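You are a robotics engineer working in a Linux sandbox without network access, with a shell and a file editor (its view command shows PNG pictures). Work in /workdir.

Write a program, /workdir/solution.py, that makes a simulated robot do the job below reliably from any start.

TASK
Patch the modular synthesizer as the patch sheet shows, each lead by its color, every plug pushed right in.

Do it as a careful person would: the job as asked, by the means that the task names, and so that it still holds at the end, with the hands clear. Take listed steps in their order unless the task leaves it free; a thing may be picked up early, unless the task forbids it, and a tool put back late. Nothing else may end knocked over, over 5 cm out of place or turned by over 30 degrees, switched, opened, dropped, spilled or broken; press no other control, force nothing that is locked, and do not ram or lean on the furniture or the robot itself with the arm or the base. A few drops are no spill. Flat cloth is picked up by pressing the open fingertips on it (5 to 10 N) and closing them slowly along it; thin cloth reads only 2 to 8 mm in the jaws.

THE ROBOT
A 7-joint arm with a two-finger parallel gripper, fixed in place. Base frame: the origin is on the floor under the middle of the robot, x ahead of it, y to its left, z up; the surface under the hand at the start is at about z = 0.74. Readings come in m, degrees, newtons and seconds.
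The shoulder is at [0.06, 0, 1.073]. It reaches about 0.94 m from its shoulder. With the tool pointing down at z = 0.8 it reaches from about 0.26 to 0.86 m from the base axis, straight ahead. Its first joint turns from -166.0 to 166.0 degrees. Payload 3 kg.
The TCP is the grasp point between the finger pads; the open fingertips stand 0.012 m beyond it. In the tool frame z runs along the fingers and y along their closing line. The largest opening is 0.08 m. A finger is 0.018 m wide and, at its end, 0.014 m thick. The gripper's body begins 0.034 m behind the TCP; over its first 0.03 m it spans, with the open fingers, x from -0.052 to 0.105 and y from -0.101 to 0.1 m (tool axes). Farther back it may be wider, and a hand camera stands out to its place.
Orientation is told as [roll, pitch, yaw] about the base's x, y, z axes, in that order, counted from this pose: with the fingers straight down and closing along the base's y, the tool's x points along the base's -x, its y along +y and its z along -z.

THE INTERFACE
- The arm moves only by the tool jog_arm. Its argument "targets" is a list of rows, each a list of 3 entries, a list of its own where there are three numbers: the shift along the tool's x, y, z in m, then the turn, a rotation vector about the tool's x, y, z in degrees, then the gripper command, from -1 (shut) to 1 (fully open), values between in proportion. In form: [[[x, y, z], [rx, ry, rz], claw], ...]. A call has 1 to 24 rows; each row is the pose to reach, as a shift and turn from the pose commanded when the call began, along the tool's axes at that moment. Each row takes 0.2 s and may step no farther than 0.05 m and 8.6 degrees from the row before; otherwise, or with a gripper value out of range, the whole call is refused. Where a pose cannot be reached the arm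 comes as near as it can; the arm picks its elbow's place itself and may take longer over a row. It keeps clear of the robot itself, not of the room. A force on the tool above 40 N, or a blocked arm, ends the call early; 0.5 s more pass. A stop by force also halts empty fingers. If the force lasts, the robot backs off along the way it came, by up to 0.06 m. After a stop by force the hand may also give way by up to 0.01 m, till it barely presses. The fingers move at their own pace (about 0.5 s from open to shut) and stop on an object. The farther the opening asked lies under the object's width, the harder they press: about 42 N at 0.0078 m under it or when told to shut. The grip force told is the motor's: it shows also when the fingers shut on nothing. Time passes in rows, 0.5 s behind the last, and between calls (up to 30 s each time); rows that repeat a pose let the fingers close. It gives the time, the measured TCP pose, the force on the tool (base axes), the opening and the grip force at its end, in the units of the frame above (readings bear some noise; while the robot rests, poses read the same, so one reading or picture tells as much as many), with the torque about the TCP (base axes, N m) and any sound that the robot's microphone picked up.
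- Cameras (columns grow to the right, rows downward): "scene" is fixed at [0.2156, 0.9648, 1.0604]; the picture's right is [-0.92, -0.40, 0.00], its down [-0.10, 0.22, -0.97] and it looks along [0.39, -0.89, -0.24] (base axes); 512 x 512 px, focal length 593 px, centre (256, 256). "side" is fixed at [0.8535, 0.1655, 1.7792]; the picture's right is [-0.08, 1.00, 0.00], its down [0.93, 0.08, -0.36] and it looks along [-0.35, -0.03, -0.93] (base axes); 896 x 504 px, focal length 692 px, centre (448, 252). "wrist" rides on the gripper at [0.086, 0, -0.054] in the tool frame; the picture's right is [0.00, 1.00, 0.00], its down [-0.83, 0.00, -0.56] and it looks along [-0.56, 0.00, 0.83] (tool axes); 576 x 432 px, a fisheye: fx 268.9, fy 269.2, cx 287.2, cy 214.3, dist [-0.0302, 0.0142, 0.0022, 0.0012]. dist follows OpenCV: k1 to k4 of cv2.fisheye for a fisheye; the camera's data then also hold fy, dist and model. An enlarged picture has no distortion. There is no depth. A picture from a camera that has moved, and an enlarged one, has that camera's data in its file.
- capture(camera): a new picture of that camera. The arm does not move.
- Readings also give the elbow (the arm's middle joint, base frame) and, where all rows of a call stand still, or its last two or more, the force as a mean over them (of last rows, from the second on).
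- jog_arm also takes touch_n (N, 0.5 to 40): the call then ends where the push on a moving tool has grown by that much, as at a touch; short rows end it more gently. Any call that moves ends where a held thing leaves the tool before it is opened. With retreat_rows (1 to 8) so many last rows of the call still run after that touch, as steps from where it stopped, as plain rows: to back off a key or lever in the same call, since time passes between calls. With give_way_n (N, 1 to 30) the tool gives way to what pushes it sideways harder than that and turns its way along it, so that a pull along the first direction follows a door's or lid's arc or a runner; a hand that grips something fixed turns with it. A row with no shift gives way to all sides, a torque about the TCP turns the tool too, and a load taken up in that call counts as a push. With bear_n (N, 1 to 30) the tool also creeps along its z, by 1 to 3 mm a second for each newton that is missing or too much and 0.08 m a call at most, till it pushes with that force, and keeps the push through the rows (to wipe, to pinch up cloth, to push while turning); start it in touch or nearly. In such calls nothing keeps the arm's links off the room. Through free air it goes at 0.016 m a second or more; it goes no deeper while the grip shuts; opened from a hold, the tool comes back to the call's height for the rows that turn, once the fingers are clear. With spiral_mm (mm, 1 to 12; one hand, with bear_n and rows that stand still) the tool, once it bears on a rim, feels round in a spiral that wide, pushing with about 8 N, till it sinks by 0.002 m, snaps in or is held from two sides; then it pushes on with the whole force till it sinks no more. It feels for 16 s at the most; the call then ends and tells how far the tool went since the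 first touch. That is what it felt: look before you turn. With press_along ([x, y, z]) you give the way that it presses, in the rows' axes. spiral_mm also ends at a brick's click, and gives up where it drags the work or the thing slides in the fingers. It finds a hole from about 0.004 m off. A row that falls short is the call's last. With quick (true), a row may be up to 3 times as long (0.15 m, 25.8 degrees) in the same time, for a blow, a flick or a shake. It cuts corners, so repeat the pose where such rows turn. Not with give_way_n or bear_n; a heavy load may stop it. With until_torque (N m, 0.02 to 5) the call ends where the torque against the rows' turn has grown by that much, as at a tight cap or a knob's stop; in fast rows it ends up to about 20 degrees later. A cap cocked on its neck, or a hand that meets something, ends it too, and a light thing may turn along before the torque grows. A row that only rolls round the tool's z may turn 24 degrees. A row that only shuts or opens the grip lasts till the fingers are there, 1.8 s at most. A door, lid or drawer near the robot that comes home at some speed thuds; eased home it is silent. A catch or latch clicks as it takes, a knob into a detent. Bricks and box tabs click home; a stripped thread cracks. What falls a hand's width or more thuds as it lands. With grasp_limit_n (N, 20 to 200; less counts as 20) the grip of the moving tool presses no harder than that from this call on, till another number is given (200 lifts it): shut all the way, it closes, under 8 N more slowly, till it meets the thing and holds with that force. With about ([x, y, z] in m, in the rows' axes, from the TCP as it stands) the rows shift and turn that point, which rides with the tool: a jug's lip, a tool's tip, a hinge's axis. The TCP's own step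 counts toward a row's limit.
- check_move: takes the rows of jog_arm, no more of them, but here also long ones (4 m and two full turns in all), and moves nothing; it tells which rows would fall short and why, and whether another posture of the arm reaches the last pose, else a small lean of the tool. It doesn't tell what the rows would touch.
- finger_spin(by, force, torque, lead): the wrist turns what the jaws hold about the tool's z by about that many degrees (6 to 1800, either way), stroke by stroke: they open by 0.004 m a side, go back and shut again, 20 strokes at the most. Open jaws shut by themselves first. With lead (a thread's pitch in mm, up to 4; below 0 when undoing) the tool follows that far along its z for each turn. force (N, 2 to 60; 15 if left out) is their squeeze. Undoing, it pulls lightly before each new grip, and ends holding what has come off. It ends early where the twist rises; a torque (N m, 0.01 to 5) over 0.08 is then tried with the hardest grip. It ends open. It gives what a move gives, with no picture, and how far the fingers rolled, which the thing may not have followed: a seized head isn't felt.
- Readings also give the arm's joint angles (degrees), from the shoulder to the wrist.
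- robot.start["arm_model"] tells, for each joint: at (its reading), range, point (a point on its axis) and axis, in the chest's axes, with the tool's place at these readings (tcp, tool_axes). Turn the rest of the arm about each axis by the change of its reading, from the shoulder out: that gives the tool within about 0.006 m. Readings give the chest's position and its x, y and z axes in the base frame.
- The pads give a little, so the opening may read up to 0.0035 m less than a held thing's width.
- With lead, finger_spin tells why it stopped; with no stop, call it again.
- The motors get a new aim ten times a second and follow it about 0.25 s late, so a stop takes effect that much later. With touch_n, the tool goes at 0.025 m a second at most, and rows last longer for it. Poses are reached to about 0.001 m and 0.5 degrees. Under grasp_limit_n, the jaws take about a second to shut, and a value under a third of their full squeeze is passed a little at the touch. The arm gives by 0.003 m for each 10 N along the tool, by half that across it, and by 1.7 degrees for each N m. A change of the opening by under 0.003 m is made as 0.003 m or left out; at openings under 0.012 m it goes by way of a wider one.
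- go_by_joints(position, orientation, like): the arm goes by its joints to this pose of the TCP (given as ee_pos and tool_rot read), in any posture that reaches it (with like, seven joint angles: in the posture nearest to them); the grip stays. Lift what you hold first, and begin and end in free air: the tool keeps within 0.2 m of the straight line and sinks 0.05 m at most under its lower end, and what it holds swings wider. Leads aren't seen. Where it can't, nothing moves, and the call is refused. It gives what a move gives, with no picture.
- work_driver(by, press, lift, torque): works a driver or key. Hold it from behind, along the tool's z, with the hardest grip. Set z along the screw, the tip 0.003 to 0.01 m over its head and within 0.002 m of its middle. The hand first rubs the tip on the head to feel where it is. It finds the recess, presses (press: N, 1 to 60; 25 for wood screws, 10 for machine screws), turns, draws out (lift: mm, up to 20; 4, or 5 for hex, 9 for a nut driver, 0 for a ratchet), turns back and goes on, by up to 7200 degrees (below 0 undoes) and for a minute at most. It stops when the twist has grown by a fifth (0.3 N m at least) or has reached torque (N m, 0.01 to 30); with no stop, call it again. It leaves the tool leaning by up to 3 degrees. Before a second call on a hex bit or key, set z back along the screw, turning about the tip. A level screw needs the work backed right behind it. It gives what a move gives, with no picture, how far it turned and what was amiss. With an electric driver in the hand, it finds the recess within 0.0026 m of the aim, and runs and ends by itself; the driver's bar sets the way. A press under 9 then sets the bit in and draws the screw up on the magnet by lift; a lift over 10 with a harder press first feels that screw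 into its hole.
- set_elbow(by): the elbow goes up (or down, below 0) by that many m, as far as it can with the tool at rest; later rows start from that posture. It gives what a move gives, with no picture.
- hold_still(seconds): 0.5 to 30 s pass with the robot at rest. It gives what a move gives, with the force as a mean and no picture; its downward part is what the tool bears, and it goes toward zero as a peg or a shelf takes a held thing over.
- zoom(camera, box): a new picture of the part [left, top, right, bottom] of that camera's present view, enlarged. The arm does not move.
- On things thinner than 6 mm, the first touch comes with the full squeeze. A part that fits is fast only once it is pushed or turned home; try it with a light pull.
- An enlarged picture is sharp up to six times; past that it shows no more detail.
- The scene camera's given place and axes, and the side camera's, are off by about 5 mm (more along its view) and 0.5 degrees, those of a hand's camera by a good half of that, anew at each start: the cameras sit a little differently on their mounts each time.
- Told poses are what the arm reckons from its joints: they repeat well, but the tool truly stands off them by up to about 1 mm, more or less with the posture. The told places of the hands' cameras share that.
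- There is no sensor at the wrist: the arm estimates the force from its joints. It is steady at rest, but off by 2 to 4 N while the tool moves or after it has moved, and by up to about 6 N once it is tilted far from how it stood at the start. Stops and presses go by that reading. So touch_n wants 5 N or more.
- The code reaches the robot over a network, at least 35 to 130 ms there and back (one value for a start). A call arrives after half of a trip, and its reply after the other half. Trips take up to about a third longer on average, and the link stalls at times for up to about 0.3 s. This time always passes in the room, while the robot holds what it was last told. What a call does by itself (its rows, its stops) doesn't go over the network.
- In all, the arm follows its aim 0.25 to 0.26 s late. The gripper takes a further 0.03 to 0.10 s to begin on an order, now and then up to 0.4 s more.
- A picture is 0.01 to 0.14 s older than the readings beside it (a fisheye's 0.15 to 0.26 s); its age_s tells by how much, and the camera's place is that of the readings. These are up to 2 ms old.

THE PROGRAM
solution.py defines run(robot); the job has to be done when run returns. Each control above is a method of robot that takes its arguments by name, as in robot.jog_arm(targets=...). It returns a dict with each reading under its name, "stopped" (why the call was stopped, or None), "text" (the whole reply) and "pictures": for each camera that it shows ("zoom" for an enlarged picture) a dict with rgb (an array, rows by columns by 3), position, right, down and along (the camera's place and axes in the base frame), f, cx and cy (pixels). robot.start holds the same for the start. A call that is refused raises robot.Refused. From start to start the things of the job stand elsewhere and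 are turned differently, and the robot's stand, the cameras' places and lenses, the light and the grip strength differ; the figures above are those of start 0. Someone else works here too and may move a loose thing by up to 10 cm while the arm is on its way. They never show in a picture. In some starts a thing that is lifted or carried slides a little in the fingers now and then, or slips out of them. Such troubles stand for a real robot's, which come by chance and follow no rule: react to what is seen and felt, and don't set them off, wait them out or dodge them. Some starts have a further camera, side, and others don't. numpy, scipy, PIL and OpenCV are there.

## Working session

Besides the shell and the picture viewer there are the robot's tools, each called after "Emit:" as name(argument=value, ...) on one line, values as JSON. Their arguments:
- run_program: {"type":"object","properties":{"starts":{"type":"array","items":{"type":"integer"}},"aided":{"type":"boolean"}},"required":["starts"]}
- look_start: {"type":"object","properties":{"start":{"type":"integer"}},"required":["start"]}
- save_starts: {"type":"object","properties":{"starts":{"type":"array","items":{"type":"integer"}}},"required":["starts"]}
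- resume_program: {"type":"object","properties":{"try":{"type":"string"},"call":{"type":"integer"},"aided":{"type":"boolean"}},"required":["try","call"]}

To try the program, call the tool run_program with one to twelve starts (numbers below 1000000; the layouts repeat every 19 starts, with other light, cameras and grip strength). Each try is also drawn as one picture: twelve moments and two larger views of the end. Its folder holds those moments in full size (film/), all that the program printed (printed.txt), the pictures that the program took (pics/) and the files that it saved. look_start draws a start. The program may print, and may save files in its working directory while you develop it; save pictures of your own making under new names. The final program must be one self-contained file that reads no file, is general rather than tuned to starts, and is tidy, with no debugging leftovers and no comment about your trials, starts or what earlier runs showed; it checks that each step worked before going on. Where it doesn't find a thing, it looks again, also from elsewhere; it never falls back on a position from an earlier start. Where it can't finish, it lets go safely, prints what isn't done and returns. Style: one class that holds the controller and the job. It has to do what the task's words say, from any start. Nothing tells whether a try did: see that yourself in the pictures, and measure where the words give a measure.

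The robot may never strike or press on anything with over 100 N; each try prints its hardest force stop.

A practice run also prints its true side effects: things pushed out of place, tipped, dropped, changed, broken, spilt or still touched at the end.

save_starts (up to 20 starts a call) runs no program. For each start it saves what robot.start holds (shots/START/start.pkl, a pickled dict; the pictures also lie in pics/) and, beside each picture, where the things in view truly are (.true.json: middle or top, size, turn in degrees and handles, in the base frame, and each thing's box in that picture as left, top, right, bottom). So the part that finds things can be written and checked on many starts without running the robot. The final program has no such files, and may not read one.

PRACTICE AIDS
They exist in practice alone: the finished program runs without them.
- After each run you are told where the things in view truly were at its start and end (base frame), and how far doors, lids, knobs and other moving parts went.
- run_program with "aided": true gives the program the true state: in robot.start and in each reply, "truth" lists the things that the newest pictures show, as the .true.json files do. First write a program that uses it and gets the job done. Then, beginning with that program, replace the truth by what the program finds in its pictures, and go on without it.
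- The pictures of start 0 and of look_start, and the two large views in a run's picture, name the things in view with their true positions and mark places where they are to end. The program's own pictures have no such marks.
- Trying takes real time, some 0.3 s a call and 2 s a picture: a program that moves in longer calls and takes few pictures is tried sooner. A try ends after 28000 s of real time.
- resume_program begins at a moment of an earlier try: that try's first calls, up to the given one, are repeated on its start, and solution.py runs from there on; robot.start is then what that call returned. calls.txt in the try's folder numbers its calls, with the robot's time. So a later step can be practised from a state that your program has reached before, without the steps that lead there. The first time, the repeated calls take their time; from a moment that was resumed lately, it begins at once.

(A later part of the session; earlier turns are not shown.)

View /workdir/runs/012_start7/film.png

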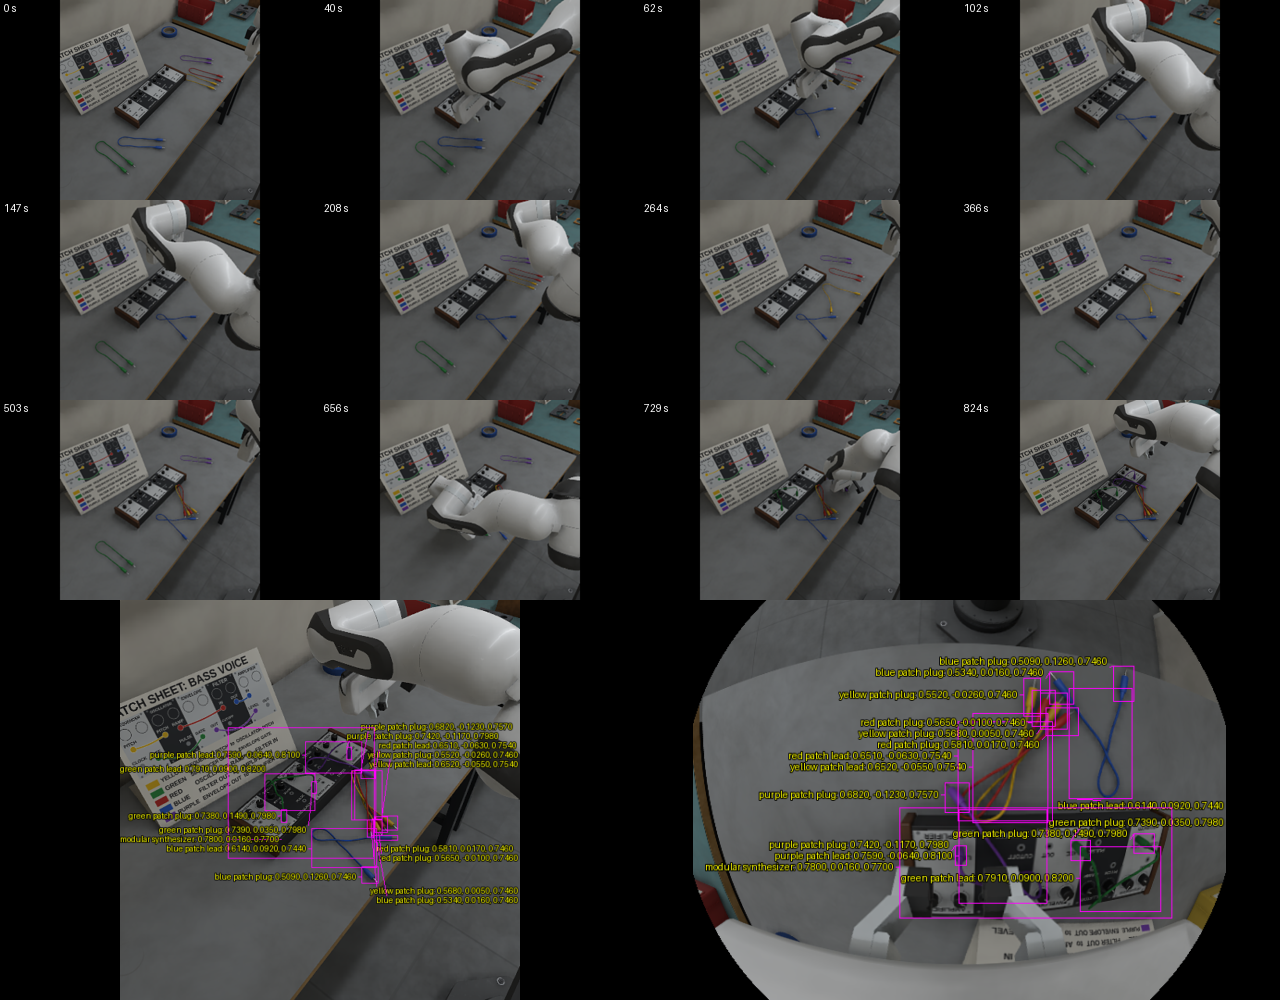

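```bash
cd /workdir; grep -v '^   \[' runs/012_start7/log.txt | grep -v '^fit_panel\|^plug_at\|^guess' | cut -c1-200 | head -70
```

```text
read_sheet {'yellow': ['SEQUENCER PITCH', 'OSCILLATOR PITCH'], 'green': ['SEQUENCER GATE', 'ENVELOPE GATE'], 'red': ['OSCILLATOR RAMP', 'FILTER IN'], 'purple': ['ENVELOPE OUT', 'AMPLIFIER LEVEL'], 'bl
find_plugs (('blue', 2), ['uvh[-203.6, 225.6, -40.5] hd32 tl2 cr0.00 err[0.1, -0.7, 0.8] yaw-57.0 tilt90', 'uvh[-183.5, 193.5, -40.2] hd32 tl2 cr0.00 err[-0.5, -0.8, 0.5] yaw-57.0 tilt90']) cpu0.4
caught_at None cpu0.1
plan_insertion ('uvh[-190.4, -31.5, -40.6] hd0 tl0', 'FILTER OUT', True) cpu0.1
plan_shift ('uvh[-203.6, 225.6, -40.5] hd32 tl2', '->', 'uvh[-190.4, -31.5, -40.6] hd0 tl0', ([0.0, 0.0, 0.0], None)) cpu0.1
take ('blue', [0.0, 0.0, 0.0], 'uvh[-203.8, 225.4, -40.6] hd32 tl0', 'err[0.3, -0.5, 0.7] yaw-57.0 tilt90') cpu0.1
advance ============================== cpu1.0
find_plugs (('blue', 2), ['uvh[-227.6, 114.5, -41.2] hd-36 tl2 cr0.00 err[-0.3, -0.2, 1.1] yaw-124.0 tilt90', 'uvh[-200.5, -36.5, -41.0] hd48 tl1 cr0.00 err[-0.3, 0.7, 0.7] yaw-41.0 tilt90']) cpu0.5
caught_at [-1.0, -0.0, 0.0] cpu0.1
plan_shift ('uvh[-227.6, 114.5, -41.2] hd-36 tl2', '->', 'uvh[-260.5, 113.5, -41.1] hd0 tl0', ([0.0, 0.0, 0.0], [-0.2, -0.0, 0.0])) cpu0.1
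take ('blue', [0.0, 0.0, 0.0], 'uvh[-227.6, 114.5, -41.1] hd-35 tl0', 'err[-0.3, -0.2, 0.7] yaw-124.0 tilt90') cpu0.1
advance ============================== cpu1.0
find_plugs TROUBLE the synthesizer was not where it had been
advance TROUBLE the synthesizer was not where it had been
find_plugs TROUBLE the synthesizer was not where it had been
advance TROUBLE the synthesizer was not where it had been
find_plugs TROUBLE the synthesizer was not where it had been
advance TROUBLE the synthesizer was not where it had been
find_plugs TROUBLE the synthesizer was not where it had been
advance TROUBLE the synthesizer was not where it had been
find_plugs TROUBLE the synthesizer was not where it had been
advance TROUBLE the synthesizer was not where it had been
find_plugs TROUBLE the synthesizer was not where it had been
advance TROUBLE the synthesizer was not where it had been
find_plugs TROUBLE the synthesizer was not where it had been
advance TROUBLE the synthesizer was not where it had been
find_plugs TROUBLE the synthesizer was not where it had been
advance TROUBLE the synthesizer was not where it had been
find_plugs (('yellow', 2), ['uvh[-213.7, -231.3, -41.2] hd7 tl2 cr0.00 err[0.3, -0.4, 0.8] yaw-82.0 tilt90', 'uvh[-209.1, -269.0, -40.7] hd7 tl2 cr0.00 err[0.2, 0.2, 0.4] yaw-82.0 tilt90']) cpu0.5
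caught_at None cpu0.1
plan_insertion ('uvh[-190.3, -23.5, -41.3] hd0 tl0', 'OSCILLATOR PITCH', True) cpu0.1
plan_shift ('uvh[-209.1, -269.0, -40.7] hd7 tl2', '->', 'uvh[-190.3, -23.5, -41.3] hd0 tl0', ([0.0, 0.0, 0.0], None)) cpu0.1
take ('yellow', [0.0, 0.0, 0.0], 'uvh[-209.0, -269.0, -41.3] hd7 tl0', 'err[0.1, 0.3, 0.7] yaw-82.0 tilt90') cpu0.1
advance ============================== cpu1.2
find_plugs (('yellow', 2), ['uvh[-216.9, -211.3, -41.5] hd43 tl2 cr0.00 err[0.2, 0.2, 1.3] yaw-46.0 tilt90', 'uvh[-197.6, -21.5, -41.0] hd-51 tl1 cr0.00 err[-0.0, -0.9, 0.7] yaw-139.0 tilt90']) cpu0.7
caught_at [-1.0, -0.0, 0.0] cpu0.1
plan_shift ('uvh[-216.9, -211.3, -41.5] hd43 tl2', '->', 'uvh[-256.8, -214.6, -41.1] hd0 tl0', ([0.0, 0.0, 0.0], [-0.2, -0.0, 0.0])) cpu0.1
take ('yellow', [0.0, 0.0, 0.0], 'uvh[-216.8, -210.8, -41.1] hd43 tl0', 'err[0.1, -0.3, 0.7] yaw-74.0 tilt90') cpu0.1
advance ============================== cpu1.3
find_plugs TROUBLE the synthesizer was not where it had been
advance TROUBLE the synthesizer was not where it had been
find_plugs TROUBLE the synthesizer was not where it had been
advance TROUBLE the synthesizer was not where it had been
find_plugs TROUBLE the synthesizer was not where it had been
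advance TROUBLE the synthesizer was not where it had been
find_plugs TROUBLE the synthesizer was not where it had been
advance TROUBLE the synthesizer was not where it had been
find_plugs TROUBLE the synthesizer was not where it had been
advance TROUBLE the synthesizer was not where it had been
find_plugs TROUBLE the synthesizer was not where it had been
advance TROUBLE the synthesizer was not where it had been
find_plugs TROUBLE the synthesizer was not where it had been
advance TROUBLE the synthesizer was not where it had been
find_plugs TROUBLE the synthesizer was not where it had been
advance TROUBLE the synthesizer was not where it had been
find_plugs (('red', 2), ['uvh[-215.6, -306.8, -41.1] hd11 tl2 cr0.00 err[0.1, -0.8, 0.9] yaw-78.0 tilt90', 'uvh[-208.2, -344.2, -40.9] hd12 tl2 cr0.00 err[0.1, -0.6, 0.7] yaw-78.0 tilt90']) cpu0.5
caught_at None cpu0.1
plan_insertion ('uvh[-199.8, -135.4, -41.1] hd0 tl0', 'FILTER IN', True) cpu0.1
plan_shift ('uvh[-208.2, -344.2, -40.9] hd12 tl2', '->', 'uvh[-199.8, -135.4, -41.1] hd0 tl0', ([0.0, 0.0, 0.0], None)) cpu0.1
take ('red', [0.0, 0.0, 0.0], 'uvh[-207.8, -344.4, -41.1] hd11 tl0', 'err[-0.3, -0.4, 0.7] yaw-78.0 tilt90') cpu0.1
advance ============================== cpu1.2
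find_plugs (('red', 2), ['uvh[-204.5, -133.8, -41.2] hd-39 tl3 cr0.00 err[0.1, -0.3, 1.2] yaw-128.0 tilt88', 'uvh[-206.1, -295.3, -41.4] hd49 tl1 cr0.00 err[-0.2, -0.2, 1.2] yaw-41.0 tilt90']) cpu0.5
caught_at [-1.0, 0.0, 0.0] cpu0.1
plan_shift ('uvh[-204.5, -133.8, -41.2] hd-39 tl3', '->', 'uvh[-255.9, -134.5, -41.0] hd-0 tl0', ([0.0, 0.0, 0.0], [-0.2, 0.0, 0.0])) cpu0.1
take ('red', [0.0, 0.0, 0.0], 'uvh[-204.4, -134.4, -41.0] hd-39 tl0', 'err[0.1, 0.2, 0.7] yaw-128.0 tilt88') cpu0.1
advance ============================== cpu1.2
find_plugs (('red', 2), ['uvh[-263.0, -136.6, -41.2] hd-29 tl3 cr0.00 err[0.1, -1.0, 1.2] yaw-118.0 tilt88', 'uvh[-239.0, -289.3, -41.2] hd56 tl1 cr0.00 err[0.2, -0.4, 1.0] yaw-34.0 tilt90']) cpu0.5
caught_at None cpu0.1
plan_insertion ('uvh[-190.0, 0.6, -41.0] hd-0 tl0', 'FILTER IN', True) cpu0.1
plan_shift ('uvh[-239.0, -289.3, -41.2] hd56 tl1', '->', 'uvh[-190.0, 0.6, -41.0] hd-0 tl0', ([0.0, 0.0, 0.0], None)) cpu0.1
```

```bash
cd /workdir; ls runs/012_start7/pics | grep -c png; ls runs/012_start7/pics | grep wrist.png | tr '\n' ' '; cat montage.py; grep -n 'capture' runs/012_start7/log.txt | awk '{print $2}' | tr '\n' ' '
```

```text
193
000_wrist.png 001_wrist.png 004_wrist.png 008_wrist.png 013_wrist.png 019_wrist.png 024_wrist.png 037_wrist.png 041_wrist.png 044_wrist.png 068_wrist.png 098_wrist.png 099_wrist.png 102_wrist.png 106_wrist.png 112_wrist.png 113_wrist.png 116_wrist.png 120_wrist.png 126_wrist.png 127_wrist.png 130_wrist.png 134_wrist.png 139_wrist.png 140_wrist.png 144_wrist.png 147_wrist.png 153_wrist.png 154_wrist.png 157_wrist.png 161_wrist.png 166_wrist.png 167_wrist.png 171_wrist.png 174_wrist.png 180_wrist.png 181_wrist.png 184_wrist.png 188_wrist.png 193_wrist.png 194_wrist.png 198_wrist.png 201_wrist.png 207_wrist.png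 228_wrist.png 252_wrist.png 253_wrist.png 257_wrist.png 260_wrist.png 265_wrist.png 266_wrist.png 270_wrist.png 273_wrist.png 278_wrist.png 279_wrist.png 283_wrist.png 286_wrist.png 291_wrist.png 292_wrist.png 295_wrist.png 299_wrist.png 304_wrist.png 305_wrist.png 308_wrist.png 311_wrist.png 317_wrist.png 318_wrist.png 321_wrist.png 324_wrist.png 330_wrist.png 331_wrist.png 334_wrist.png 337_wrist.png 342_wrist.png 343_wrist.png 346_wrist.png 350_wrist.png 355_wrist.png 375_wrist.png 398_wrist.png 419_wrist.png 420_wrist.png 424_wrist.png 427_wrist.png 432_wrist.png 433_wrist.png 436_wrist.png 440_wrist.png 445_wrist.png 446_wrist.png 449_wrist.png 452_wrist.png 457_wrist.png 458_wrist.png 462_wrist.png 465_wrist.png 470_wrist.png 471_wrist.png 474_wrist.png 477_wrist.png 482_wrist.png 483_wrist.png 487_wrist.png 490_wrist.png 495_wrist.png 496_wrist.png 499_wrist.png 502_wrist.png 507_wrist.png 527_wrist.png 545_wrist.png 560_wrist.png 583_wrist.png 604_wrist.png 619_wrist.png 639_wrist.png 661_wrist.png 680_wrist.png 695_wrist.png 701_wrist.png 707_wrist.png 713_wrist.png 719_wrist.png 724_wrist.png 729_wrist.png import sys, pickle
from PIL import Image
import numpy as np
def load(f):
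    if f.endswith('.pkl'): return Image.fromarray(pickle.load(open(f,'rb'))['pic']['rgb'])
    return Image.open(f).convert('RGB')
out=sys.argv[1]; n=int(sys.argv[2]); sc=float(sys.argv[3]); ims=[load(f) for f in sys.argv[4:]]
ims=[i.resize((int(i.size[0]*sc),int(i.size[1]*sc)),Image.LANCZOS) for i in ims]
w=max(i.size[0] for i in ims); h=max(i.size[1] for i in ims)
M=Image.new('RGB',(w*n,h*((len(ims)+n-1)//n)))
for i,im in enumerate(ims): M.paste(im,((i%n)*w,(i//n)*h))
M.save(out)
[1] [4] [7] [12] [17] [22] [33] [36] [39] [59] [83] [84] [87] [90] [95] [96] [99] [102] [107] [108] [111] [114] [119] [120] [123] [126] [131] [132] [135] [138] [143] [144] [147] [150] [155] [156] [159] [162] [167] [168] [171] [174] [179] [199] [221] [222] [225] [228] [233] [234] [237] [240] [245] [246] [249] [252] [257] [258] [261] [264] [269] [270] [273] [276] [281] [282] [285] [288] [293] [294] [297] [300] [305] [306] [309] [312] [317] [336] [357] [377] [378] [382] [385] [390] [391] [394] [397] [402] [403] [406] [409] [414] [415] [418] [421] [426] [427] [430] [433] [438] [439] [442] [445] [450] [451] [454] [457] [462] [481] [498] [513] [535] [555] [569] [589] [610] [628] [643] [649] [655] [661] [666] [671] [676] 
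```

```bash
cd /workdir; grep -v '^   \[' runs/012_start7/log.txt | grep -v '^fit_panel\|^plug_at\|^guess\|synthesizer was not' | cut -c1-220 | tail -n +38 | head -60
```

```text
plan_shift ('uvh[-239.0, -289.3, -41.2] hd56 tl1', '->', 'uvh[-190.0, 0.6, -41.0] hd-0 tl0', ([0.0, 0.0, 0.0], None)) cpu0.1
take ('red', [0.0, 0.0, 0.0], 'uvh[-238.8, -288.9, -41.0] hd55 tl0', 'err[-0.9, 0.2, 0.7] yaw-34.0 tilt90') cpu0.1
advance ============================== cpu1.2
find_plugs (('green', 2), ['uvh[-153.1, 349.7, -40.1] hd-1 tl1 cr0.00 err[0.1, -0.1, 0.3] yaw-90.0 tilt90', 'uvh[-152.6, 387.7, -40.3] hd-1 tl1 cr0.00 err[0.0, -0.1, 0.6] yaw-90.0 tilt90']) cpu0.6
caught_at None cpu0.1
plan_insertion ('uvh[-195.4, 200.6, -40.5] hd-0 tl0', 'SEQUENCER GATE', True) cpu0.1
plan_shift ('uvh[-152.6, 387.7, -40.3] hd-1 tl1', '->', 'uvh[-195.4, 200.6, -40.5] hd-0 tl0', ([0.0, 0.0, 0.0], None)) cpu0.1
take ('green', [0.0, 0.0, 0.0], 'uvh[-152.7, 387.5, -40.5] hd-1 tl0', 'err[0.1, 0.1, 0.7] yaw-90.0 tilt90') cpu0.1
advance ============================== cpu1.4
find_plugs (('green', 2), ['uvh[-197.1, 203.8, -40.4] hd23 tl-0 cr0.00 err[0.1, -0.1, 0.8] yaw-66.0 tilt90', 'uvh[-158.1, 340.4, -40.8] hd-60 tl2 cr0.00 err[-0.3, -0.1, 1.4] yaw-148.0 tilt90']) cpu0.6
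caught_at None cpu0.1
plan_insertion ('uvh[-197.1, 203.8, -40.4] hd23 tl-0', 'SEQUENCER GATE', True) cpu0.1
take ('green', [0.79], 'uvh[-196.8, 203.8, -40.3] hd23 tl0', 'err[-0.2, -0.1, 0.7] yaw-66.0 tilt90') cpu0.1
HELD green SEQUENCER GATE uvh[-40.7, 132.4, 80.3] hd35 tl90 seen uvh[-40.7, 132.5, 80.4] hd42 tl90 share0.75 err[-1.3, 0.2, 0.1] yaw-89.0 tilt1
push_in ('SEQUENCER GATE', True) cpu0.0
stands_in (('green', 'SEQUENCER GATE'), np.float64(0.01)) cpu0.1
advance ============================== cpu1.2
find_plugs (('green', 1), ['uvh[-74.9, 242.9, -39.6] hd-25 tl11 cr0.00 err[-3.2, 0.3, 5.0] yaw-45.0 tilt70']) cpu0.4
plan_insertion ('uvh[-74.9, 242.9, -39.6] hd-25 tl11', 'ENVELOPE GATE', False) cpu0.0
plan_insertion ('uvh[-196.0, 152.6, -40.4] hd0 tl0', 'ENVELOPE GATE', True) cpu0.1
plan_shift ('uvh[-74.9, 242.9, -39.6] hd-25 tl11', '->', 'uvh[-196.0, 152.6, -40.4] hd0 tl0', ([0.35, 0.0, 1.0], None)) cpu0.1
take ('green', [0.35, 0.0, 1.0], 'uvh[-80.2, 244.5, -40.3] hd-27 tl12', 'err[2.1, -0.3, 5.8] yaw-43.0 tilt70') cpu0.1
advance ============================== cpu1.1
find_plugs (('green', 1), ['uvh[-185.8, 155.7, -40.4] hd21 tl2 cr0.00 err[-0.3, 0.3, 0.6] yaw112.0 tilt90']) cpu0.4
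plan_insertion ('uvh[-185.8, 155.7, -40.4] hd21 tl2', 'ENVELOPE GATE', True) cpu0.1
take ('green', [0.79], 'uvh[-186.1, 155.6, -40.7] hd21 tl0', 'err[-0.0, 0.4, 0.7] yaw112.0 tilt90') cpu0.1
HELD green ENVELOPE GATE uvh[-41.1, 18.5, 80.9] hd-161 tl90 seen uvh[-41.1, 18.8, 81.1] hd-164 tl90 share0.75 err[-0.5, 0.1, -0.3] yaw30.0 tilt0
push_in ('ENVELOPE GATE', True) cpu0.0
stands_in (('green', 'ENVELOPE GATE'), np.float64(0.24)) cpu0.1
advance ============================== cpu1.0
find_plugs (('purple', 2), ['uvh[-99.9, -410.6, -40.3] hd24 tl4 cr0.00 err[-0.2, 0.3, 0.9] yaw-66.0 tilt90', 'uvh[-84.8, -445.6, -40.4] hd24 tl3 cr0.00 err[0.2, 0.0, 0.9] yaw-66.0 tilt90']) cpu0.6
caught_at None cpu0.1
plan_insertion ('uvh[-192.7, -199.4, -40.5] hd0 tl0', 'AMPLIFIER LEVEL', True) cpu0.1
plan_shift ('uvh[-84.8, -445.6, -40.4] hd24 tl3', '->', 'uvh[-192.7, -199.4, -40.5] hd0 tl0', ([0.0, 0.0, 0.0], None)) cpu0.1
take ('purple', [0.0, 0.0, 0.0], 'uvh[-84.6, -445.6, -40.5] hd23 tl0', 'err[0.0, -0.1, 0.7] yaw-66.0 tilt90') cpu0.1
advance ============================== cpu1.5
find_plugs (('purple', 2), ['uvh[-194.4, -202.2, -41.5] hd-21 tl2 cr0.00 err[-0.1, -0.6, 1.4] yaw-109.0 tilt90', 'uvh[-120.1, -348.4, -41.2] hd80 tl2 cr0.00 err[0.3, -0.1, 1.1] yaw-10.0 tilt90']) cpu0.6
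caught_at [-0.37, -0.93, 0.0] cpu0.1
plan_shift ('uvh[-194.4, -202.2, -41.5] hd-21 tl2', '->', 'uvh[-225.8, -279.0, -41.0] hd0 tl0', ([0.0, 0.0, 0.0], [-0.07, -0.19, 0.0])) cpu0.1
take ('purple', [0.0, 0.0, 0.0], 'uvh[-194.1, -202.6, -41.0] hd-20 tl0', 'err[-0.3, 0.9, 0.7] yaw-110.0 tilt90') cpu0.1
advance ============================== cpu1.5
find_plugs (('purple', 2), ['uvh[-228.1, -281.1, -37.8] hd-25 tl2 cr0.00 err[-0.2, -0.4, 1.3] yaw-114.0 tilt90', 'uvh[-178.6, -431.9, -37.2] hd64 tl-1 cr0.00 err[0.1, -0.2, 0.5] yaw-25.0 tilt90']) cpu0.6
caught_at None cpu0.1
plan_insertion ('uvh[-178.6, -431.9, -37.2] hd64 tl-1', 'AMPLIFIER LEVEL', True) cpu0.1
take ('purple', [0.79], 'uvh[-178.5, -431.7, -37.4] hd64 tl0', 'err[0.0, -0.4, 0.7] yaw-25.0 tilt90') cpu0.1
HELD purple AMPLIFIER LEVEL uvh[-39.3, -133.3, 77.8] hd-180 tl90 seen uvh[-39.3, -132.9, 77.9] hd174 tl90 share0.75 err[-0.7, -0.2, -0.3] yaw-88.0 tilt0
push_in ('AMPLIFIER LEVEL', True) cpu0.0
stands_in (('purple', 'AMPLIFIER LEVEL'), np.float64(0.15)) cpu0.1
advance ============================== cpu1.2
find_plugs (('purple', 1), ['uvh[-87.4, -124.4, -39.8] hd46 tl20 cr0.30 err[-7.5, -9.2, 12.4] yaw-93.0 tilt50']) cpu0.4
plan_insertion ('uvh[-191.3, -103.5, -41.1] hd0 tl0', 'ENVELOPE OUT', True) cpu0.1
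plan_shift ('uvh[-87.4, -124.4, -39.8] hd46 tl20', '->', 'uvh[-191.3, -103.5, -41.1] hd0 tl0', None) cpu0.0
plan_insertion ('uvh[-191.9, -151.5, -41.1] hd0 tl0', 'ENVELOPE OUT', True) cpu0.1
plan_shift ('uvh[-87.4, -124.4, -39.8] hd46 tl20', '->', 'uvh[-191.9, -151.5, -41.1] hd0 tl0', None) cpu0.0
plan_insertion ('uvh[-231.3, -103.0, -41.1] hd0 tl0', 'ENVELOPE OUT', True) cpu0.1
plan_shift ('uvh[-87.4, -124.4, -39.8] hd46 tl20', '->', 'uvh[-231.3, -103.0, -41.1] hd0 tl0', None) cpu0.0
plan_insertion ('uvh[-199.3, -103.4, -41.1] hd-26 tl0', 'ENVELOPE OUT', True) cpu0.1
plan_shift ('uvh[-87.4, -124.4, -39.8] hd46 tl20', '->', 'uvh[-199.3, -103.4, -41.1] hd-26 tl0', None) cpu0.0
plan_insertion ('uvh[-199.3, -103.4, -41.1] hd26 tl0', 'ENVELOPE OUT', True) cpu0.1
plan_shift ('uvh[-87.4, -124.4, -39.8] hd46 tl20', '->', 'uvh[-199.3, -103.4, -41.1] hd26 tl0', None) cpu0.0
```

```bash
cd /workdir; P=runs/012_start7/pics; python3 montage.py view/m.png 3 0.9 $P/068_wrist.png $P/098_wrist.png $P/228_wrist.png $P/375_wrist.png $P/545_wrist.png $P/583_wrist.png $P/604_wrist.png $P/639_wrist.png $P/695_wrist.png
```

```text
(no output)
```

View /workdir/view/m.png

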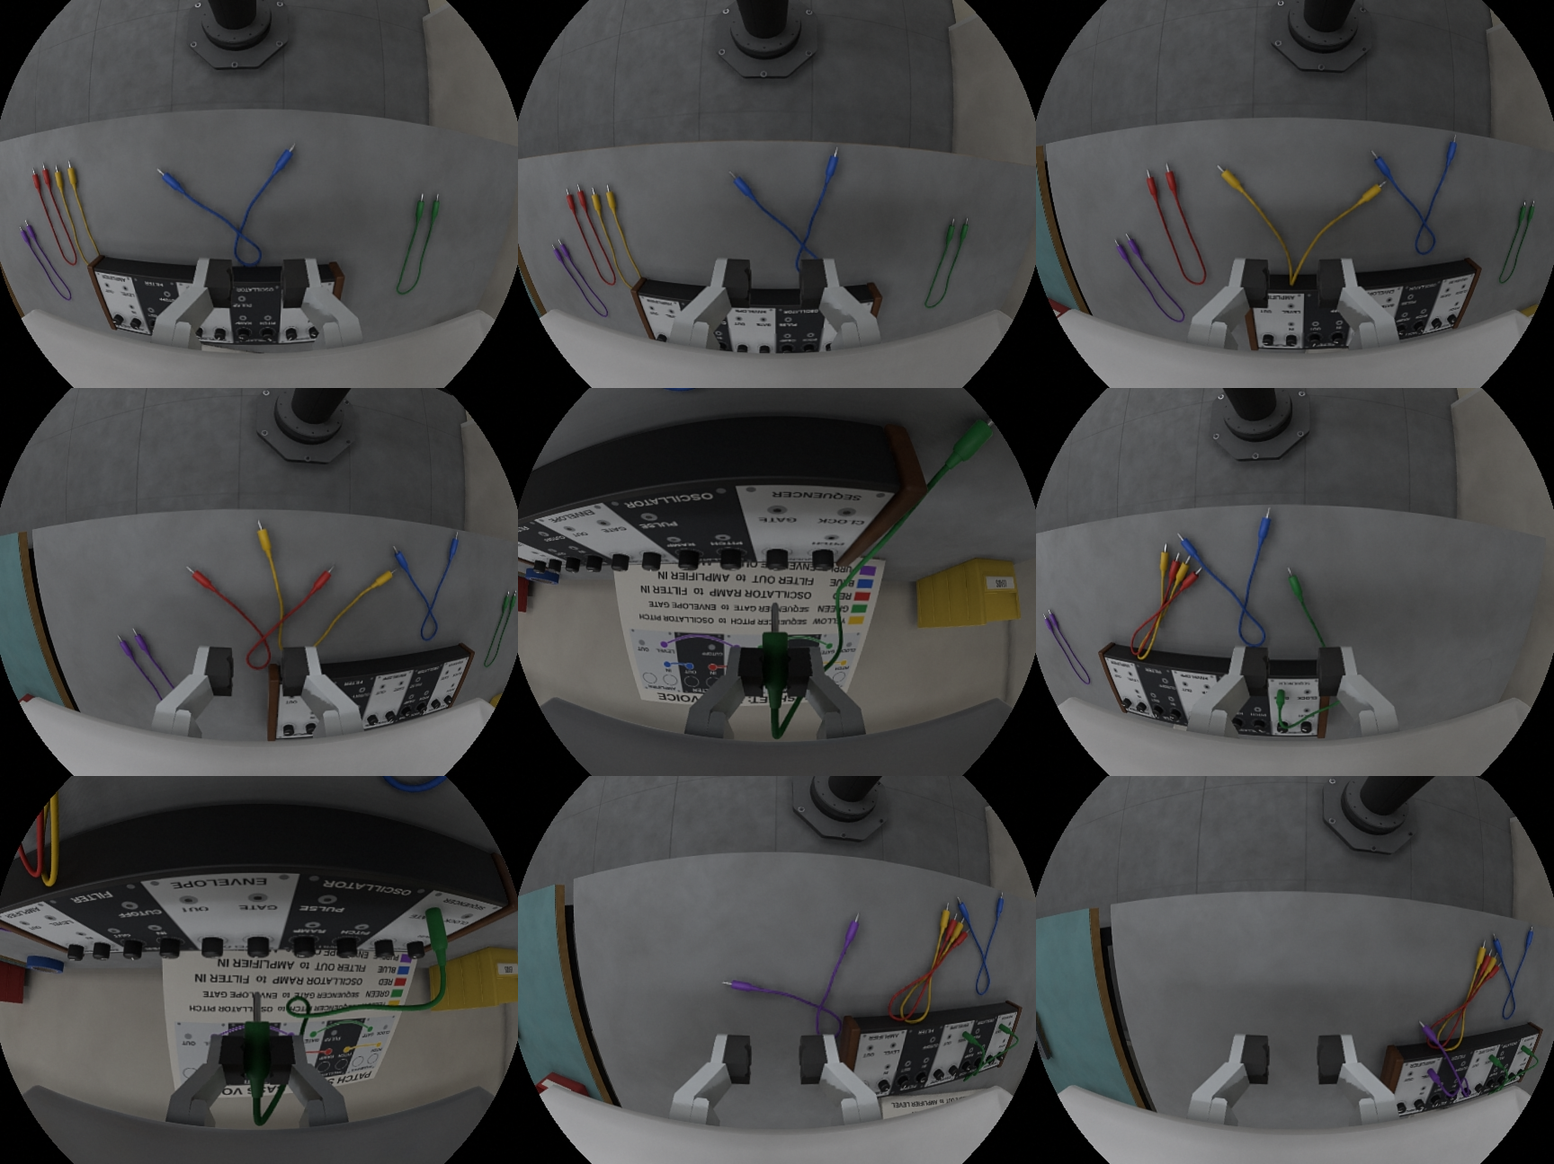

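```bash
cd /workdir; grep -v '^   \[' runs/012_start0/log.txt | grep -v '^fit_panel\|^plug_at\|^guess\|synthesizer was not\|^plan_ins' | cut -c1-200 | sed -n 2,32p; grep -n -A22 '^take' runs/012_start0/log.txt | sed -n 1,16p | cut -c1-170
```

```text
find_plugs (('yellow', 2), ['uvh[-183.1, -182.1, -40.7] hd30 tl1 cr0.00 err[0.3, 0.3, -0.5] yaw-56.0 tilt90', 'uvh[-164.3, -215.2, -40.7] hd30 tl1 cr0.00 err[-0.1, 0.8, -0.5] yaw-56.0 tilt90']) cpu0.5
caught_at [-1.0, -0.0, 0.0] cpu0.1
plan_shift ('uvh[-183.1, -182.1, -40.7] hd30 tl1', '->', 'uvh[-229.2, -186.3, -40.9] hd0 tl0', ([0.7, 0.0, 0.0], [-0.2, -0.0, 0.0])) cpu0.4
take ('yellow', [0.7, 0.0, 0.0], 'uvh[-183.1, -182.0, -40.9] hd30 tl0', 'err[0.3, 0.2, -0.4] yaw-56.0 tilt90') cpu0.1
find_plugs (('yellow', 2), ['uvh[-196.2, -226.9, -39.9] hd136 tl0 cr0.00 err[0.5, 0.8, -0.6] yaw50.0 tilt90', 'uvh[-140.1, -738.0, -37.8] hd175 tl1 cr0.16 err[-57.2, 508.5, -2.6] yaw50.0 tilt90']) cpu
caught_at None cpu0.1
plan_shift ('uvh[-140.1, -738.0, -37.8] hd175 tl1', '->', 'uvh[-189.9, 2.9, -40.1] hd0 tl0', ([0.0, 0.0, 0.0], None)) cpu0.1
take TROUBLE there was no clear way for the arm
advance TROUBLE there was no clear way for the arm
find_plugs (('yellow', 2), ['uvh[-194.9, -225.2, -40.4] hd136 tl1 cr0.00 err[-1.1, 0.2, -0.1] yaw50.0 tilt90', 'uvh[-30.7, -753.0, -40.3] hd5 tl1 cr0.09 err[-155.8, 524.7, -0.1] yaw50.0 tilt90']) cpu0
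caught_at None cpu0.1
plan_shift ('uvh[-30.7, -753.0, -40.3] hd5 tl1', '->', 'uvh[-189.9, 2.9, -40.1] hd0 tl0', ([0.35, 0.0, 1.0], None)) cpu0.2
take TROUBLE the plug was no longer where it had been
advance TROUBLE the plug was no longer where it had been
find_plugs (('yellow', 2), ['uvh[33.2, -767.7, -42.5] hd-2 tl1 cr0.00 err[-219.8, 538.7, 2.0] yaw50.0 tilt90', 'uvh[56.0, -769.3, -42.6] hd-2 tl1 cr0.00 err[-242.5, 540.4, 2.1] yaw50.0 tilt90']) cpu2.
caught_at None cpu0.1
plan_shift ('uvh[56.0, -769.3, -42.6] hd-2 tl1', '->', 'uvh[-100.3, -525.0, -40.1] hd0 tl0', None) cpu0.2
plan_shift ('uvh[56.0, -769.3, -42.6] hd-2 tl1', '->', 'uvh[-100.3, -525.0, -40.1] hd-26 tl0', None) cpu0.2
plan_shift ('uvh[56.0, -769.3, -42.6] hd-2 tl1', '->', 'uvh[-100.3, -525.0, -40.1] hd26 tl0', None) cpu0.2
plan_shift ('uvh[56.0, -769.3, -42.6] hd-2 tl1', '->', 'uvh[-100.3, -525.0, -40.1] hd-52 tl0', None) cpu0.2
plan_shift ('uvh[56.0, -769.3, -42.6] hd-2 tl1', '->', 'uvh[-100.3, -525.0, -40.1] hd52 tl0', None) cpu0.2
plan_shift ('uvh[56.0, -769.3, -42.6] hd-2 tl1', '->', 'uvh[-134.5, -554.6, -40.1] hd0 tl0', None) cpu0.2
plan_shift ('uvh[56.0, -769.3, -42.6] hd-2 tl1', '->', 'uvh[-134.5, -554.6, -40.1] hd-26 tl0', None) cpu0.2
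plan_shift ('uvh[56.0, -769.3, -42.6] hd-2 tl1', '->', 'uvh[-134.5, -554.6, -40.1] hd26 tl0', None) cpu0.2
plan_shift ('uvh[33.2, -767.7, -42.5] hd-2 tl1', '->', 'uvh[-101.4, -541.0, -40.1] hd0 tl0', None) cpu0.2
plan_shift ('uvh[33.2, -767.7, -42.5] hd-2 tl1', '->', 'uvh[-101.4, -541.0, -40.1] hd-26 tl0', None) cpu0.2
plan_shift ('uvh[33.2, -767.7, -42.5] hd-2 tl1', '->', 'uvh[-101.4, -541.0, -40.1] hd26 tl0', None) cpu0.2
plan_shift ('uvh[33.2, -767.7, -42.5] hd-2 tl1', '->', 'uvh[-101.4, -541.0, -40.1] hd-52 tl0', None) cpu0.2
plan_shift ('uvh[33.2, -767.7, -42.5] hd-2 tl1', '->', 'uvh[-101.4, -541.0, -40.1] hd52 tl0', None) cpu0.2
plan_shift ('uvh[33.2, -767.7, -42.5] hd-2 tl1', '->', 'uvh[-136.3, -578.6, -40.1] hd0 tl0', None) cpu0.2
plan_shift ('uvh[33.2, -767.7, -42.5] hd-2 tl1', '->', 'uvh[-136.3, -578.6, -40.1] hd-26 tl0', None) cpu0.2
53:take ('yellow', [0.7, 0.0, 0.0], 'uvh[-183.1, -182.0, -40.9] hd30 tl0', 'err[0.3, 0.2, -0.4] yaw-56.0 tilt90') cpu0.1
54-   [51] jog t50.5 p[0.4028, -0.0367, 0.769] r[0.0, 40.3, 34.2] F[7.7, 3.0, -2.6] op0.0106 q[117, -52, -118, 135, -62, 84, 15] 
55-   [52] jog t59.2 p[0.2218, -0.0524, 0.7688] r[0.2, 40.5, 34.3] F[0.8, 1.3, 0.7] op0.0106 q[133, -15, -142, 168, -51, 47, 9] 
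56-   [53] jog t60.4 p[0.2211, -0.0529, 0.797] r[0.2, 40.5, 34.3] F[0.8, 0.8, 1.4] op0.0106 q[143, -3, -147, 172, -35, 46, -4] 
57-   [54] go_by_joints REFUSED it found no way there; nothing moved
58-   [54] jog t61.6 p[0.2215, -0.053, 0.7968] r[0.2, 40.5, 34.3] F[1.2, 0.2, 1.6] op0.0227 q[143, -3, -147, 172, -35, 46, -3]  heard: thud
59-   [55] jog t62.8 p[0.2231, -0.0533, 0.8244] r[0.2, 40.5, 34.3] F[0.8, -0.4, 0.2] op0.0227 q[164, 6, -164, 174, -26, 50, -11] 
60-   [56] go_ t65.0 p[0.4157, -0.0548, 0.9773] r[-0.2, 20.2, 4.8] F[-0.5, 0.0, -0.6] op0.0227 q[117, 23, -125, 145, 14, 69, -25] 
61-   [58] capture
62-fit_panel (9, [9], [0.5852, 0.1577, 0.7867, 0.0726], [0.6, -0.2, -3.9, -0.8, -3.6, 3.1]) cpu0.0
63-fit_panel (9, [9], [0.5853, 0.1578, 0.7866, 0.0727], [0.6, -0.2, -3.9, -0.8, -3.6, 3.1]) cpu0.0
64-   [59] zoom
65-plug_at uvh[-194.8, -225.5, -40.0] hd136 tl0 cpu0.1
66-   [60] go_ t67.8 p[0.4335, 0.1463, 0.9705] r[-0.4, 19.8, 4.2] F[-0.6, 0.3, 1.2] op0.0227 q[122, 24, -105, 138, 26, 72, -6] 
67-   [62] capture
68-fit_panel (8, [8], [0.5846, 0.1579, 0.7866, 0.0725], [0.6, -0.2, -3.9, -0.8, -3.6, 3.1]) cpu0.0
```

View /workdir/view/lay.png

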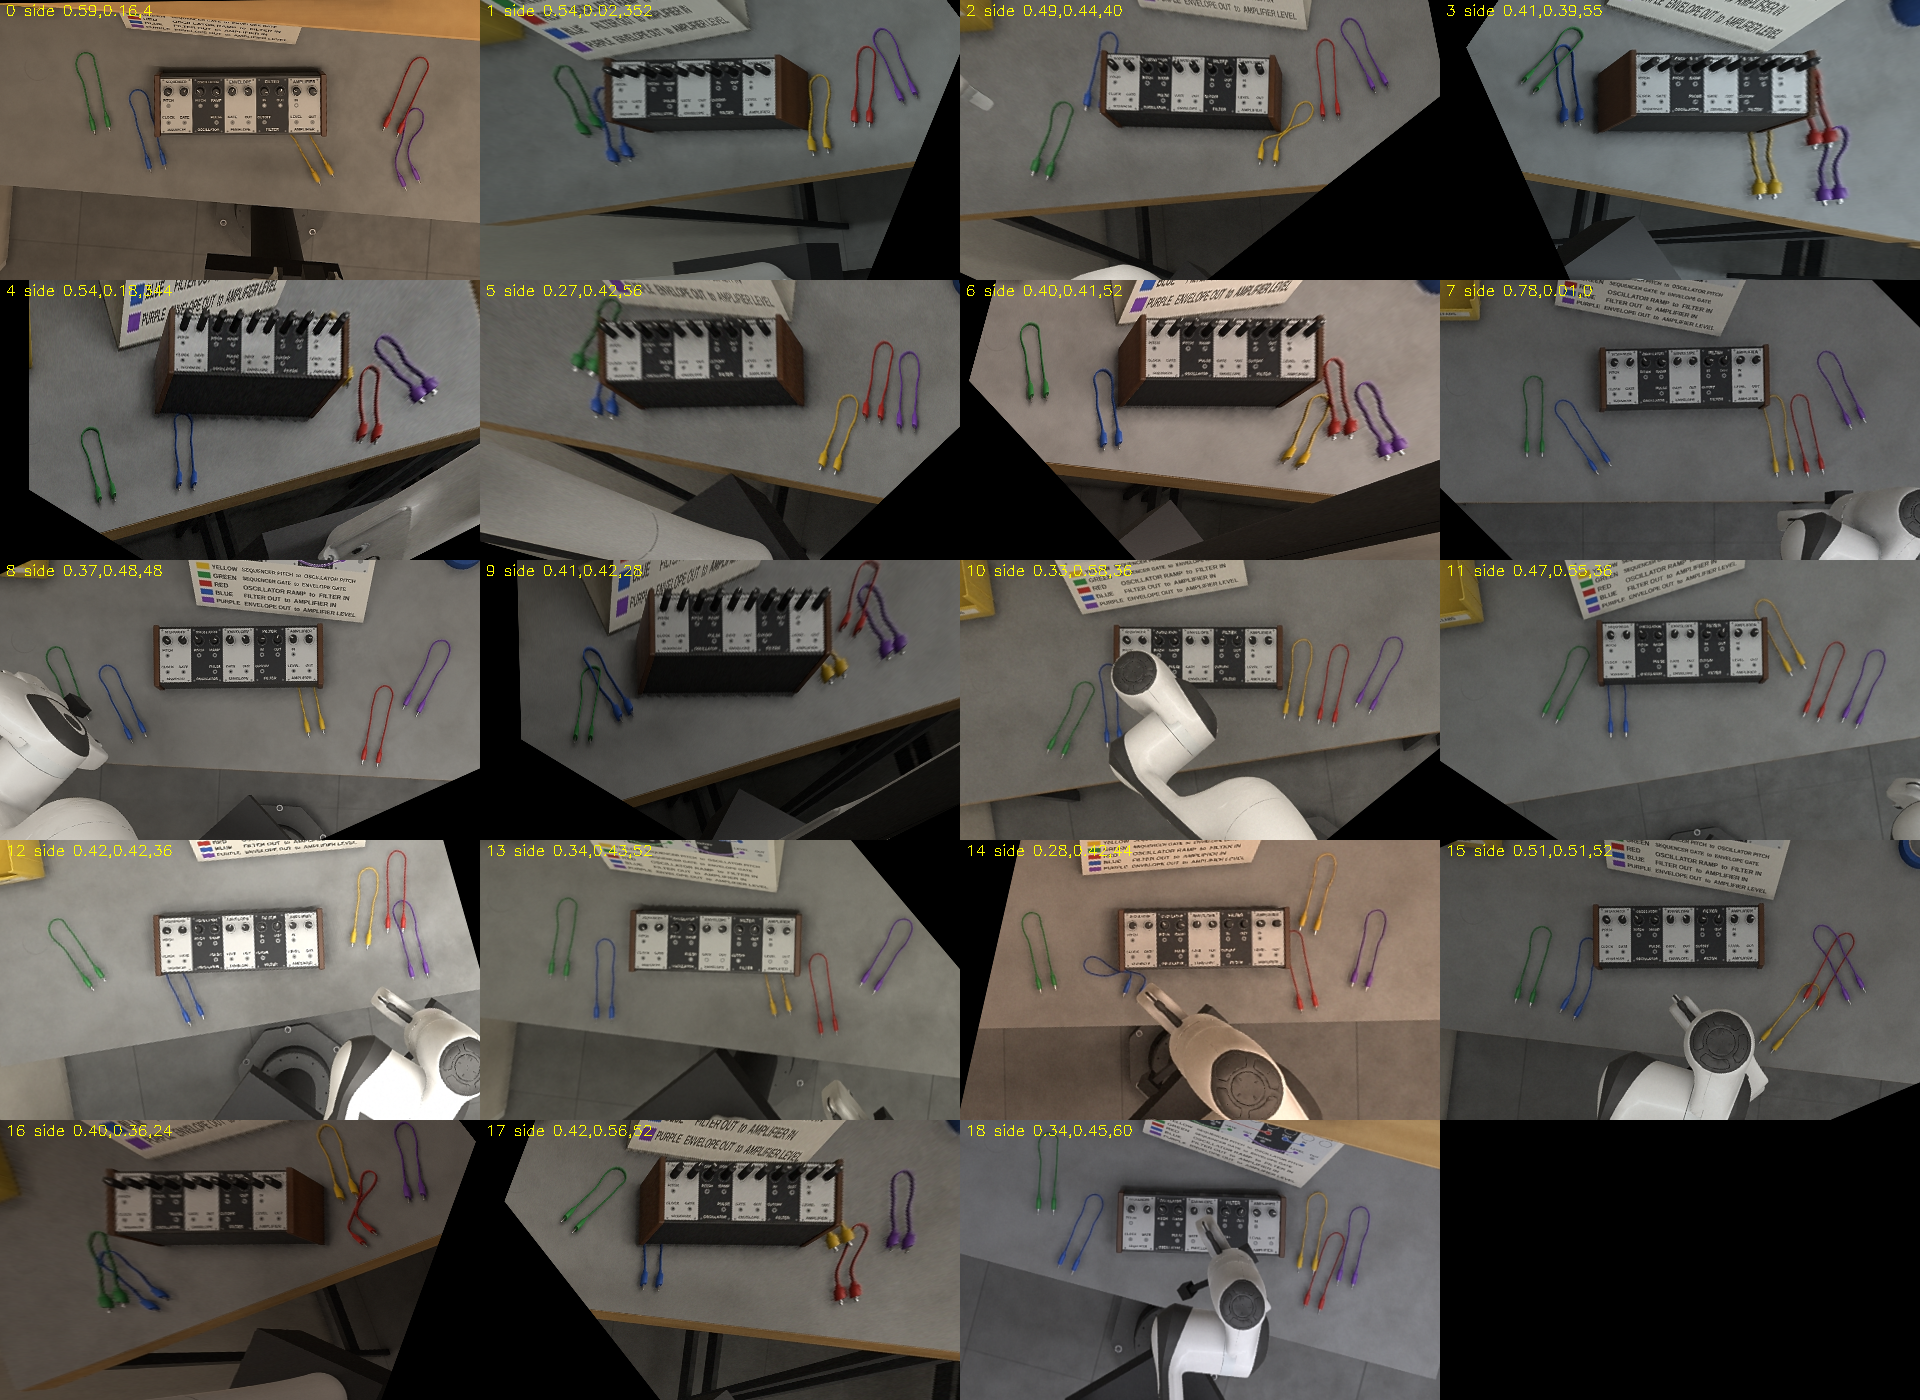

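```bash
cd /workdir; grep -n 'no clear way' runs/012_start0/log.txt | head -30 | cut -c1-60 | tr '\n' ';'; echo; L=$(grep -n 'take TROUBLE there was no clear way' runs/012_start0/log.txt | sed -n 2p | cut -d: -f1); sed -n "$((L-16)),$((L))p" runs/012_start0/log.txt | grep -v fit_panel | cut -c1-190; grep -n "force\|stopp" runs/012_start0/log.txt | cut -c1-220 | head; grep -c REFUSED runs/012_start0/log.txt runs/012_start7/log.txt
```

```text
115:take TROUBLE there was no clear way for the arm;116:advance TROUBLE there was no clear way for the arm;1180:take TROUBLE there was no clear way for the arm;1181:advance TROUBLE there was no clear way for the arm;1225:take TROUBLE there was no clear way for the arm;1226:advance TROUBLE there was no clear way for the arm;1270:take TROUBLE there was no clear way for the arm;1271:advance TROUBLE there was no clear way for the arm;1315:take TROUBLE there was no clear way for the arm;1316:advance TROUBLE there was no clear way for the arm;1360:take TROUBLE there was no clear way for the arm;1361:advance TROUBLE there was no clear way for the arm;1405:take TROUBLE there was no clear way for the arm;1406:advance TROUBLE there was no clear way for the arm;1450:take TROUBLE there was no clear way for the arm;1451:advance TROUBLE there was no clear way for the arm;1495:take TROUBLE there was no clear way for the arm;1496:advance TROUBLE there was no clear way for the arm;
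   [784] go_by_joints REFUSED it found no way there; nothing moved
   [784] go_ t931.5 p[0.3589, -0.0747, 0.8373] r[19.9, 38.2, 6.0] F[0.1, -1.0, 3.4] op0.05 q[-84, 29, 64, 143, -20, 70, 2] 
   [785] go_ t934.1 p[0.5219, -0.181, 1.0287] r[0.1, 0.7, -21.2] F[-0.8, -0.2, 1.2] op0.05 q[-24, -6, 2, 132, 0, 55, 0] 
   [786] go_ t936.6 p[0.3607, -0.0772, 0.8389] r[19.5, 37.4, 5.3] F[-1.3, -1.3, 1.9] op0.05 q[-85, 28, 64, 143, -19, 69, 2] 
   [787] go_ t939.3 p[0.3247, -0.1692, 1.0705] r[-0.1, -0.2, 0.4] F[-0.1, 0.7, 1.2] op0.05 q[-152, 69, 132, 154, -44, 87, 8] 
   [788] go_by_joints REFUSED it found no way there; nothing moved
   [788] go_ t942.0 p[0.1555, -0.2924, 0.8373] r[14.9, 40.1, -59.7] F[-0.6, -1.4, 1.9] op0.05 q[-143, 30, 64, 143, -20, 70, 9] 
   [789] go_ t944.5 p[-0.3034, -0.3371, 1.0282] r[-0.1, 0.3, -149.7] F[-1.1, 0.4, 1.6] op0.05 q[-138, -6, 1, 132, 0, 54, 12] 
   [790] go_ t947.9 p[0.154, -0.2967, 0.8392] r[14.8, 39.3, -60.1] F[-1.0, 0.2, 2.2] op0.05 q[-144, 29, 65, 143, -20, 70, 8] 
   [791] go_ t950.5 p[0.3243, -0.1697, 1.0706] r[0.0, 0.1, 0.7] F[0.6, 0.4, 0.1] op0.05 q[-152, 68, 132, 154, -44, 87, 8] 
   [792] go_by_joints REFUSED it found no way there; nothing moved
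   [792] go_ t954.0 p[0.1557, -0.292, 0.8377] r[19.9, 38.2, -51.6] F[-2.4, -0.8, 2.0] op0.05 q[-145, 32, 66, 143, -22, 71, 4] 
   [793] go_ t956.7 p[-0.3039, -0.3368, 1.0282] r[0.3, 0.7, -137.2] F[-1.0, 0.2, 0.2] op0.05 q[-132, -6, -5, 132, 0, 55, 0] 
   [794] go_ t959.4 p[0.1543, -0.2959, 0.8392] r[19.8, 37.3, -52.2] F[-2.7, -1.5, 0.4] op0.05 q[-145, 31, 66, 143, -21, 70, 3] 
   [795] go_ t962.0 p[0.3251, -0.169, 1.0702] r[0.1, 0.1, 0.4] F[-0.3, -0.1, 1.0] op0.05 q[-150, 70, 130, 153, -46, 89, 10] 
   [796] go_by_joints REFUSED it found no way there; nothing moved
take TROUBLE there was no clear way for the arm
1097:   [738] jog t861.1 p[0.5555, -0.2429, 0.7562] r[0.0, 0.0, -19.4] F[-0.1, 0.5, 4.0] op0.0227 q[-90, 67, 63, 118, -79, 56, 39] stopped in row 8: the force on the tool changed by as much a
1551:   [1032] jog t1401.5 p[0.37, 0.4603, 0.7619] r[0.0, 0.0, 4.2] F[-1.0, 0.8, 2.2] op0.0106 q[-74, -49, 133, 119, 60, 40, 13] stopped in row 6: the force on the tool changed by as much a
1685:   [1135] jog t1539.0 p[0.5326, 0.175, 0.8039] r[0.0, -45.9, 4.1] F[-0.3, 0.7, 1.9] op0.0106 q[112, 79, -64, 138, 147, 31, -64] stopped in row 22: the force on the tool changed by as much  heard: snap
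1756:   [1188] jog t1605.1 p[0.5461, 0.0204, 0.8156] r[0.2, -45.1, 21.1] F[-1.8, 1.6, 3.3] op0.0106 q[46, 24, -41, 143, 142, 34, -145] stopped in row 10: the force on the tool changed by as much 
1757:   [1189] jog t1610.0 p[0.546, 0.0207, 0.8053] r[0.1, -45.3, 21.2] F[-0.6, 1.6, 0.2] op0.0106 q[45, 26, -40, 142, 143, 36, -146] stopped in row 21: the force on the tool changed by as much  heard: snap
1864:   [1265] jog t1716.5 p[0.4657, 0.121, 0.7646] r[9.5, -16.4, -76.9] F[-0.2, 1.1, 2.1] op0.0232 q[88, 44, -48, 145, 74, 13, 51] stopped in row 8: the force on the tool changed by as much a
1883:   [1277] jog t1731.8 p[0.4658, 0.1249, 0.7815] r[-8.9, 19.3, 104.3] F[-0.9, 1.0, 2.6] op0.0232 q[142, -31, -128, 144, -88, 42, -15] stopped in row 4: the force on the tool passed its limit at 
1884:   [1278] jog t1732.8 p[0.4658, 0.1246, 0.7794] r[-9.0, 19.3, 104.3] F[-2.0, 0.7, 1.4] op0.0232 q[142, -32, -128, 144, -89, 42, -15] stopped in row 3: the force on the tool changed by as much a
1906:   [1292] jog t1749.7 p[0.4659, 0.1241, 0.7773] r[-9.8, 19.1, 104.0] F[-1.7, 1.4, 2.8] op0.0232 q[139, -34, -125, 144, -92, 44, -14] stopped in row 3: the force on the tool changed by as much a
1951:   [1309] jog t1768.7 p[0.4662, 0.1231, 0.7782] r[-9.5, 19.7, 104.1] F[-2.6, 1.5, 1.9] op0.0232 q[140, -33, -126, 144, -91, 44, -14] stopped in row 2: the force on the tool changed by as much a
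runs/012_start0/log.txt:65
runs/012_start7/log.txt:0
```

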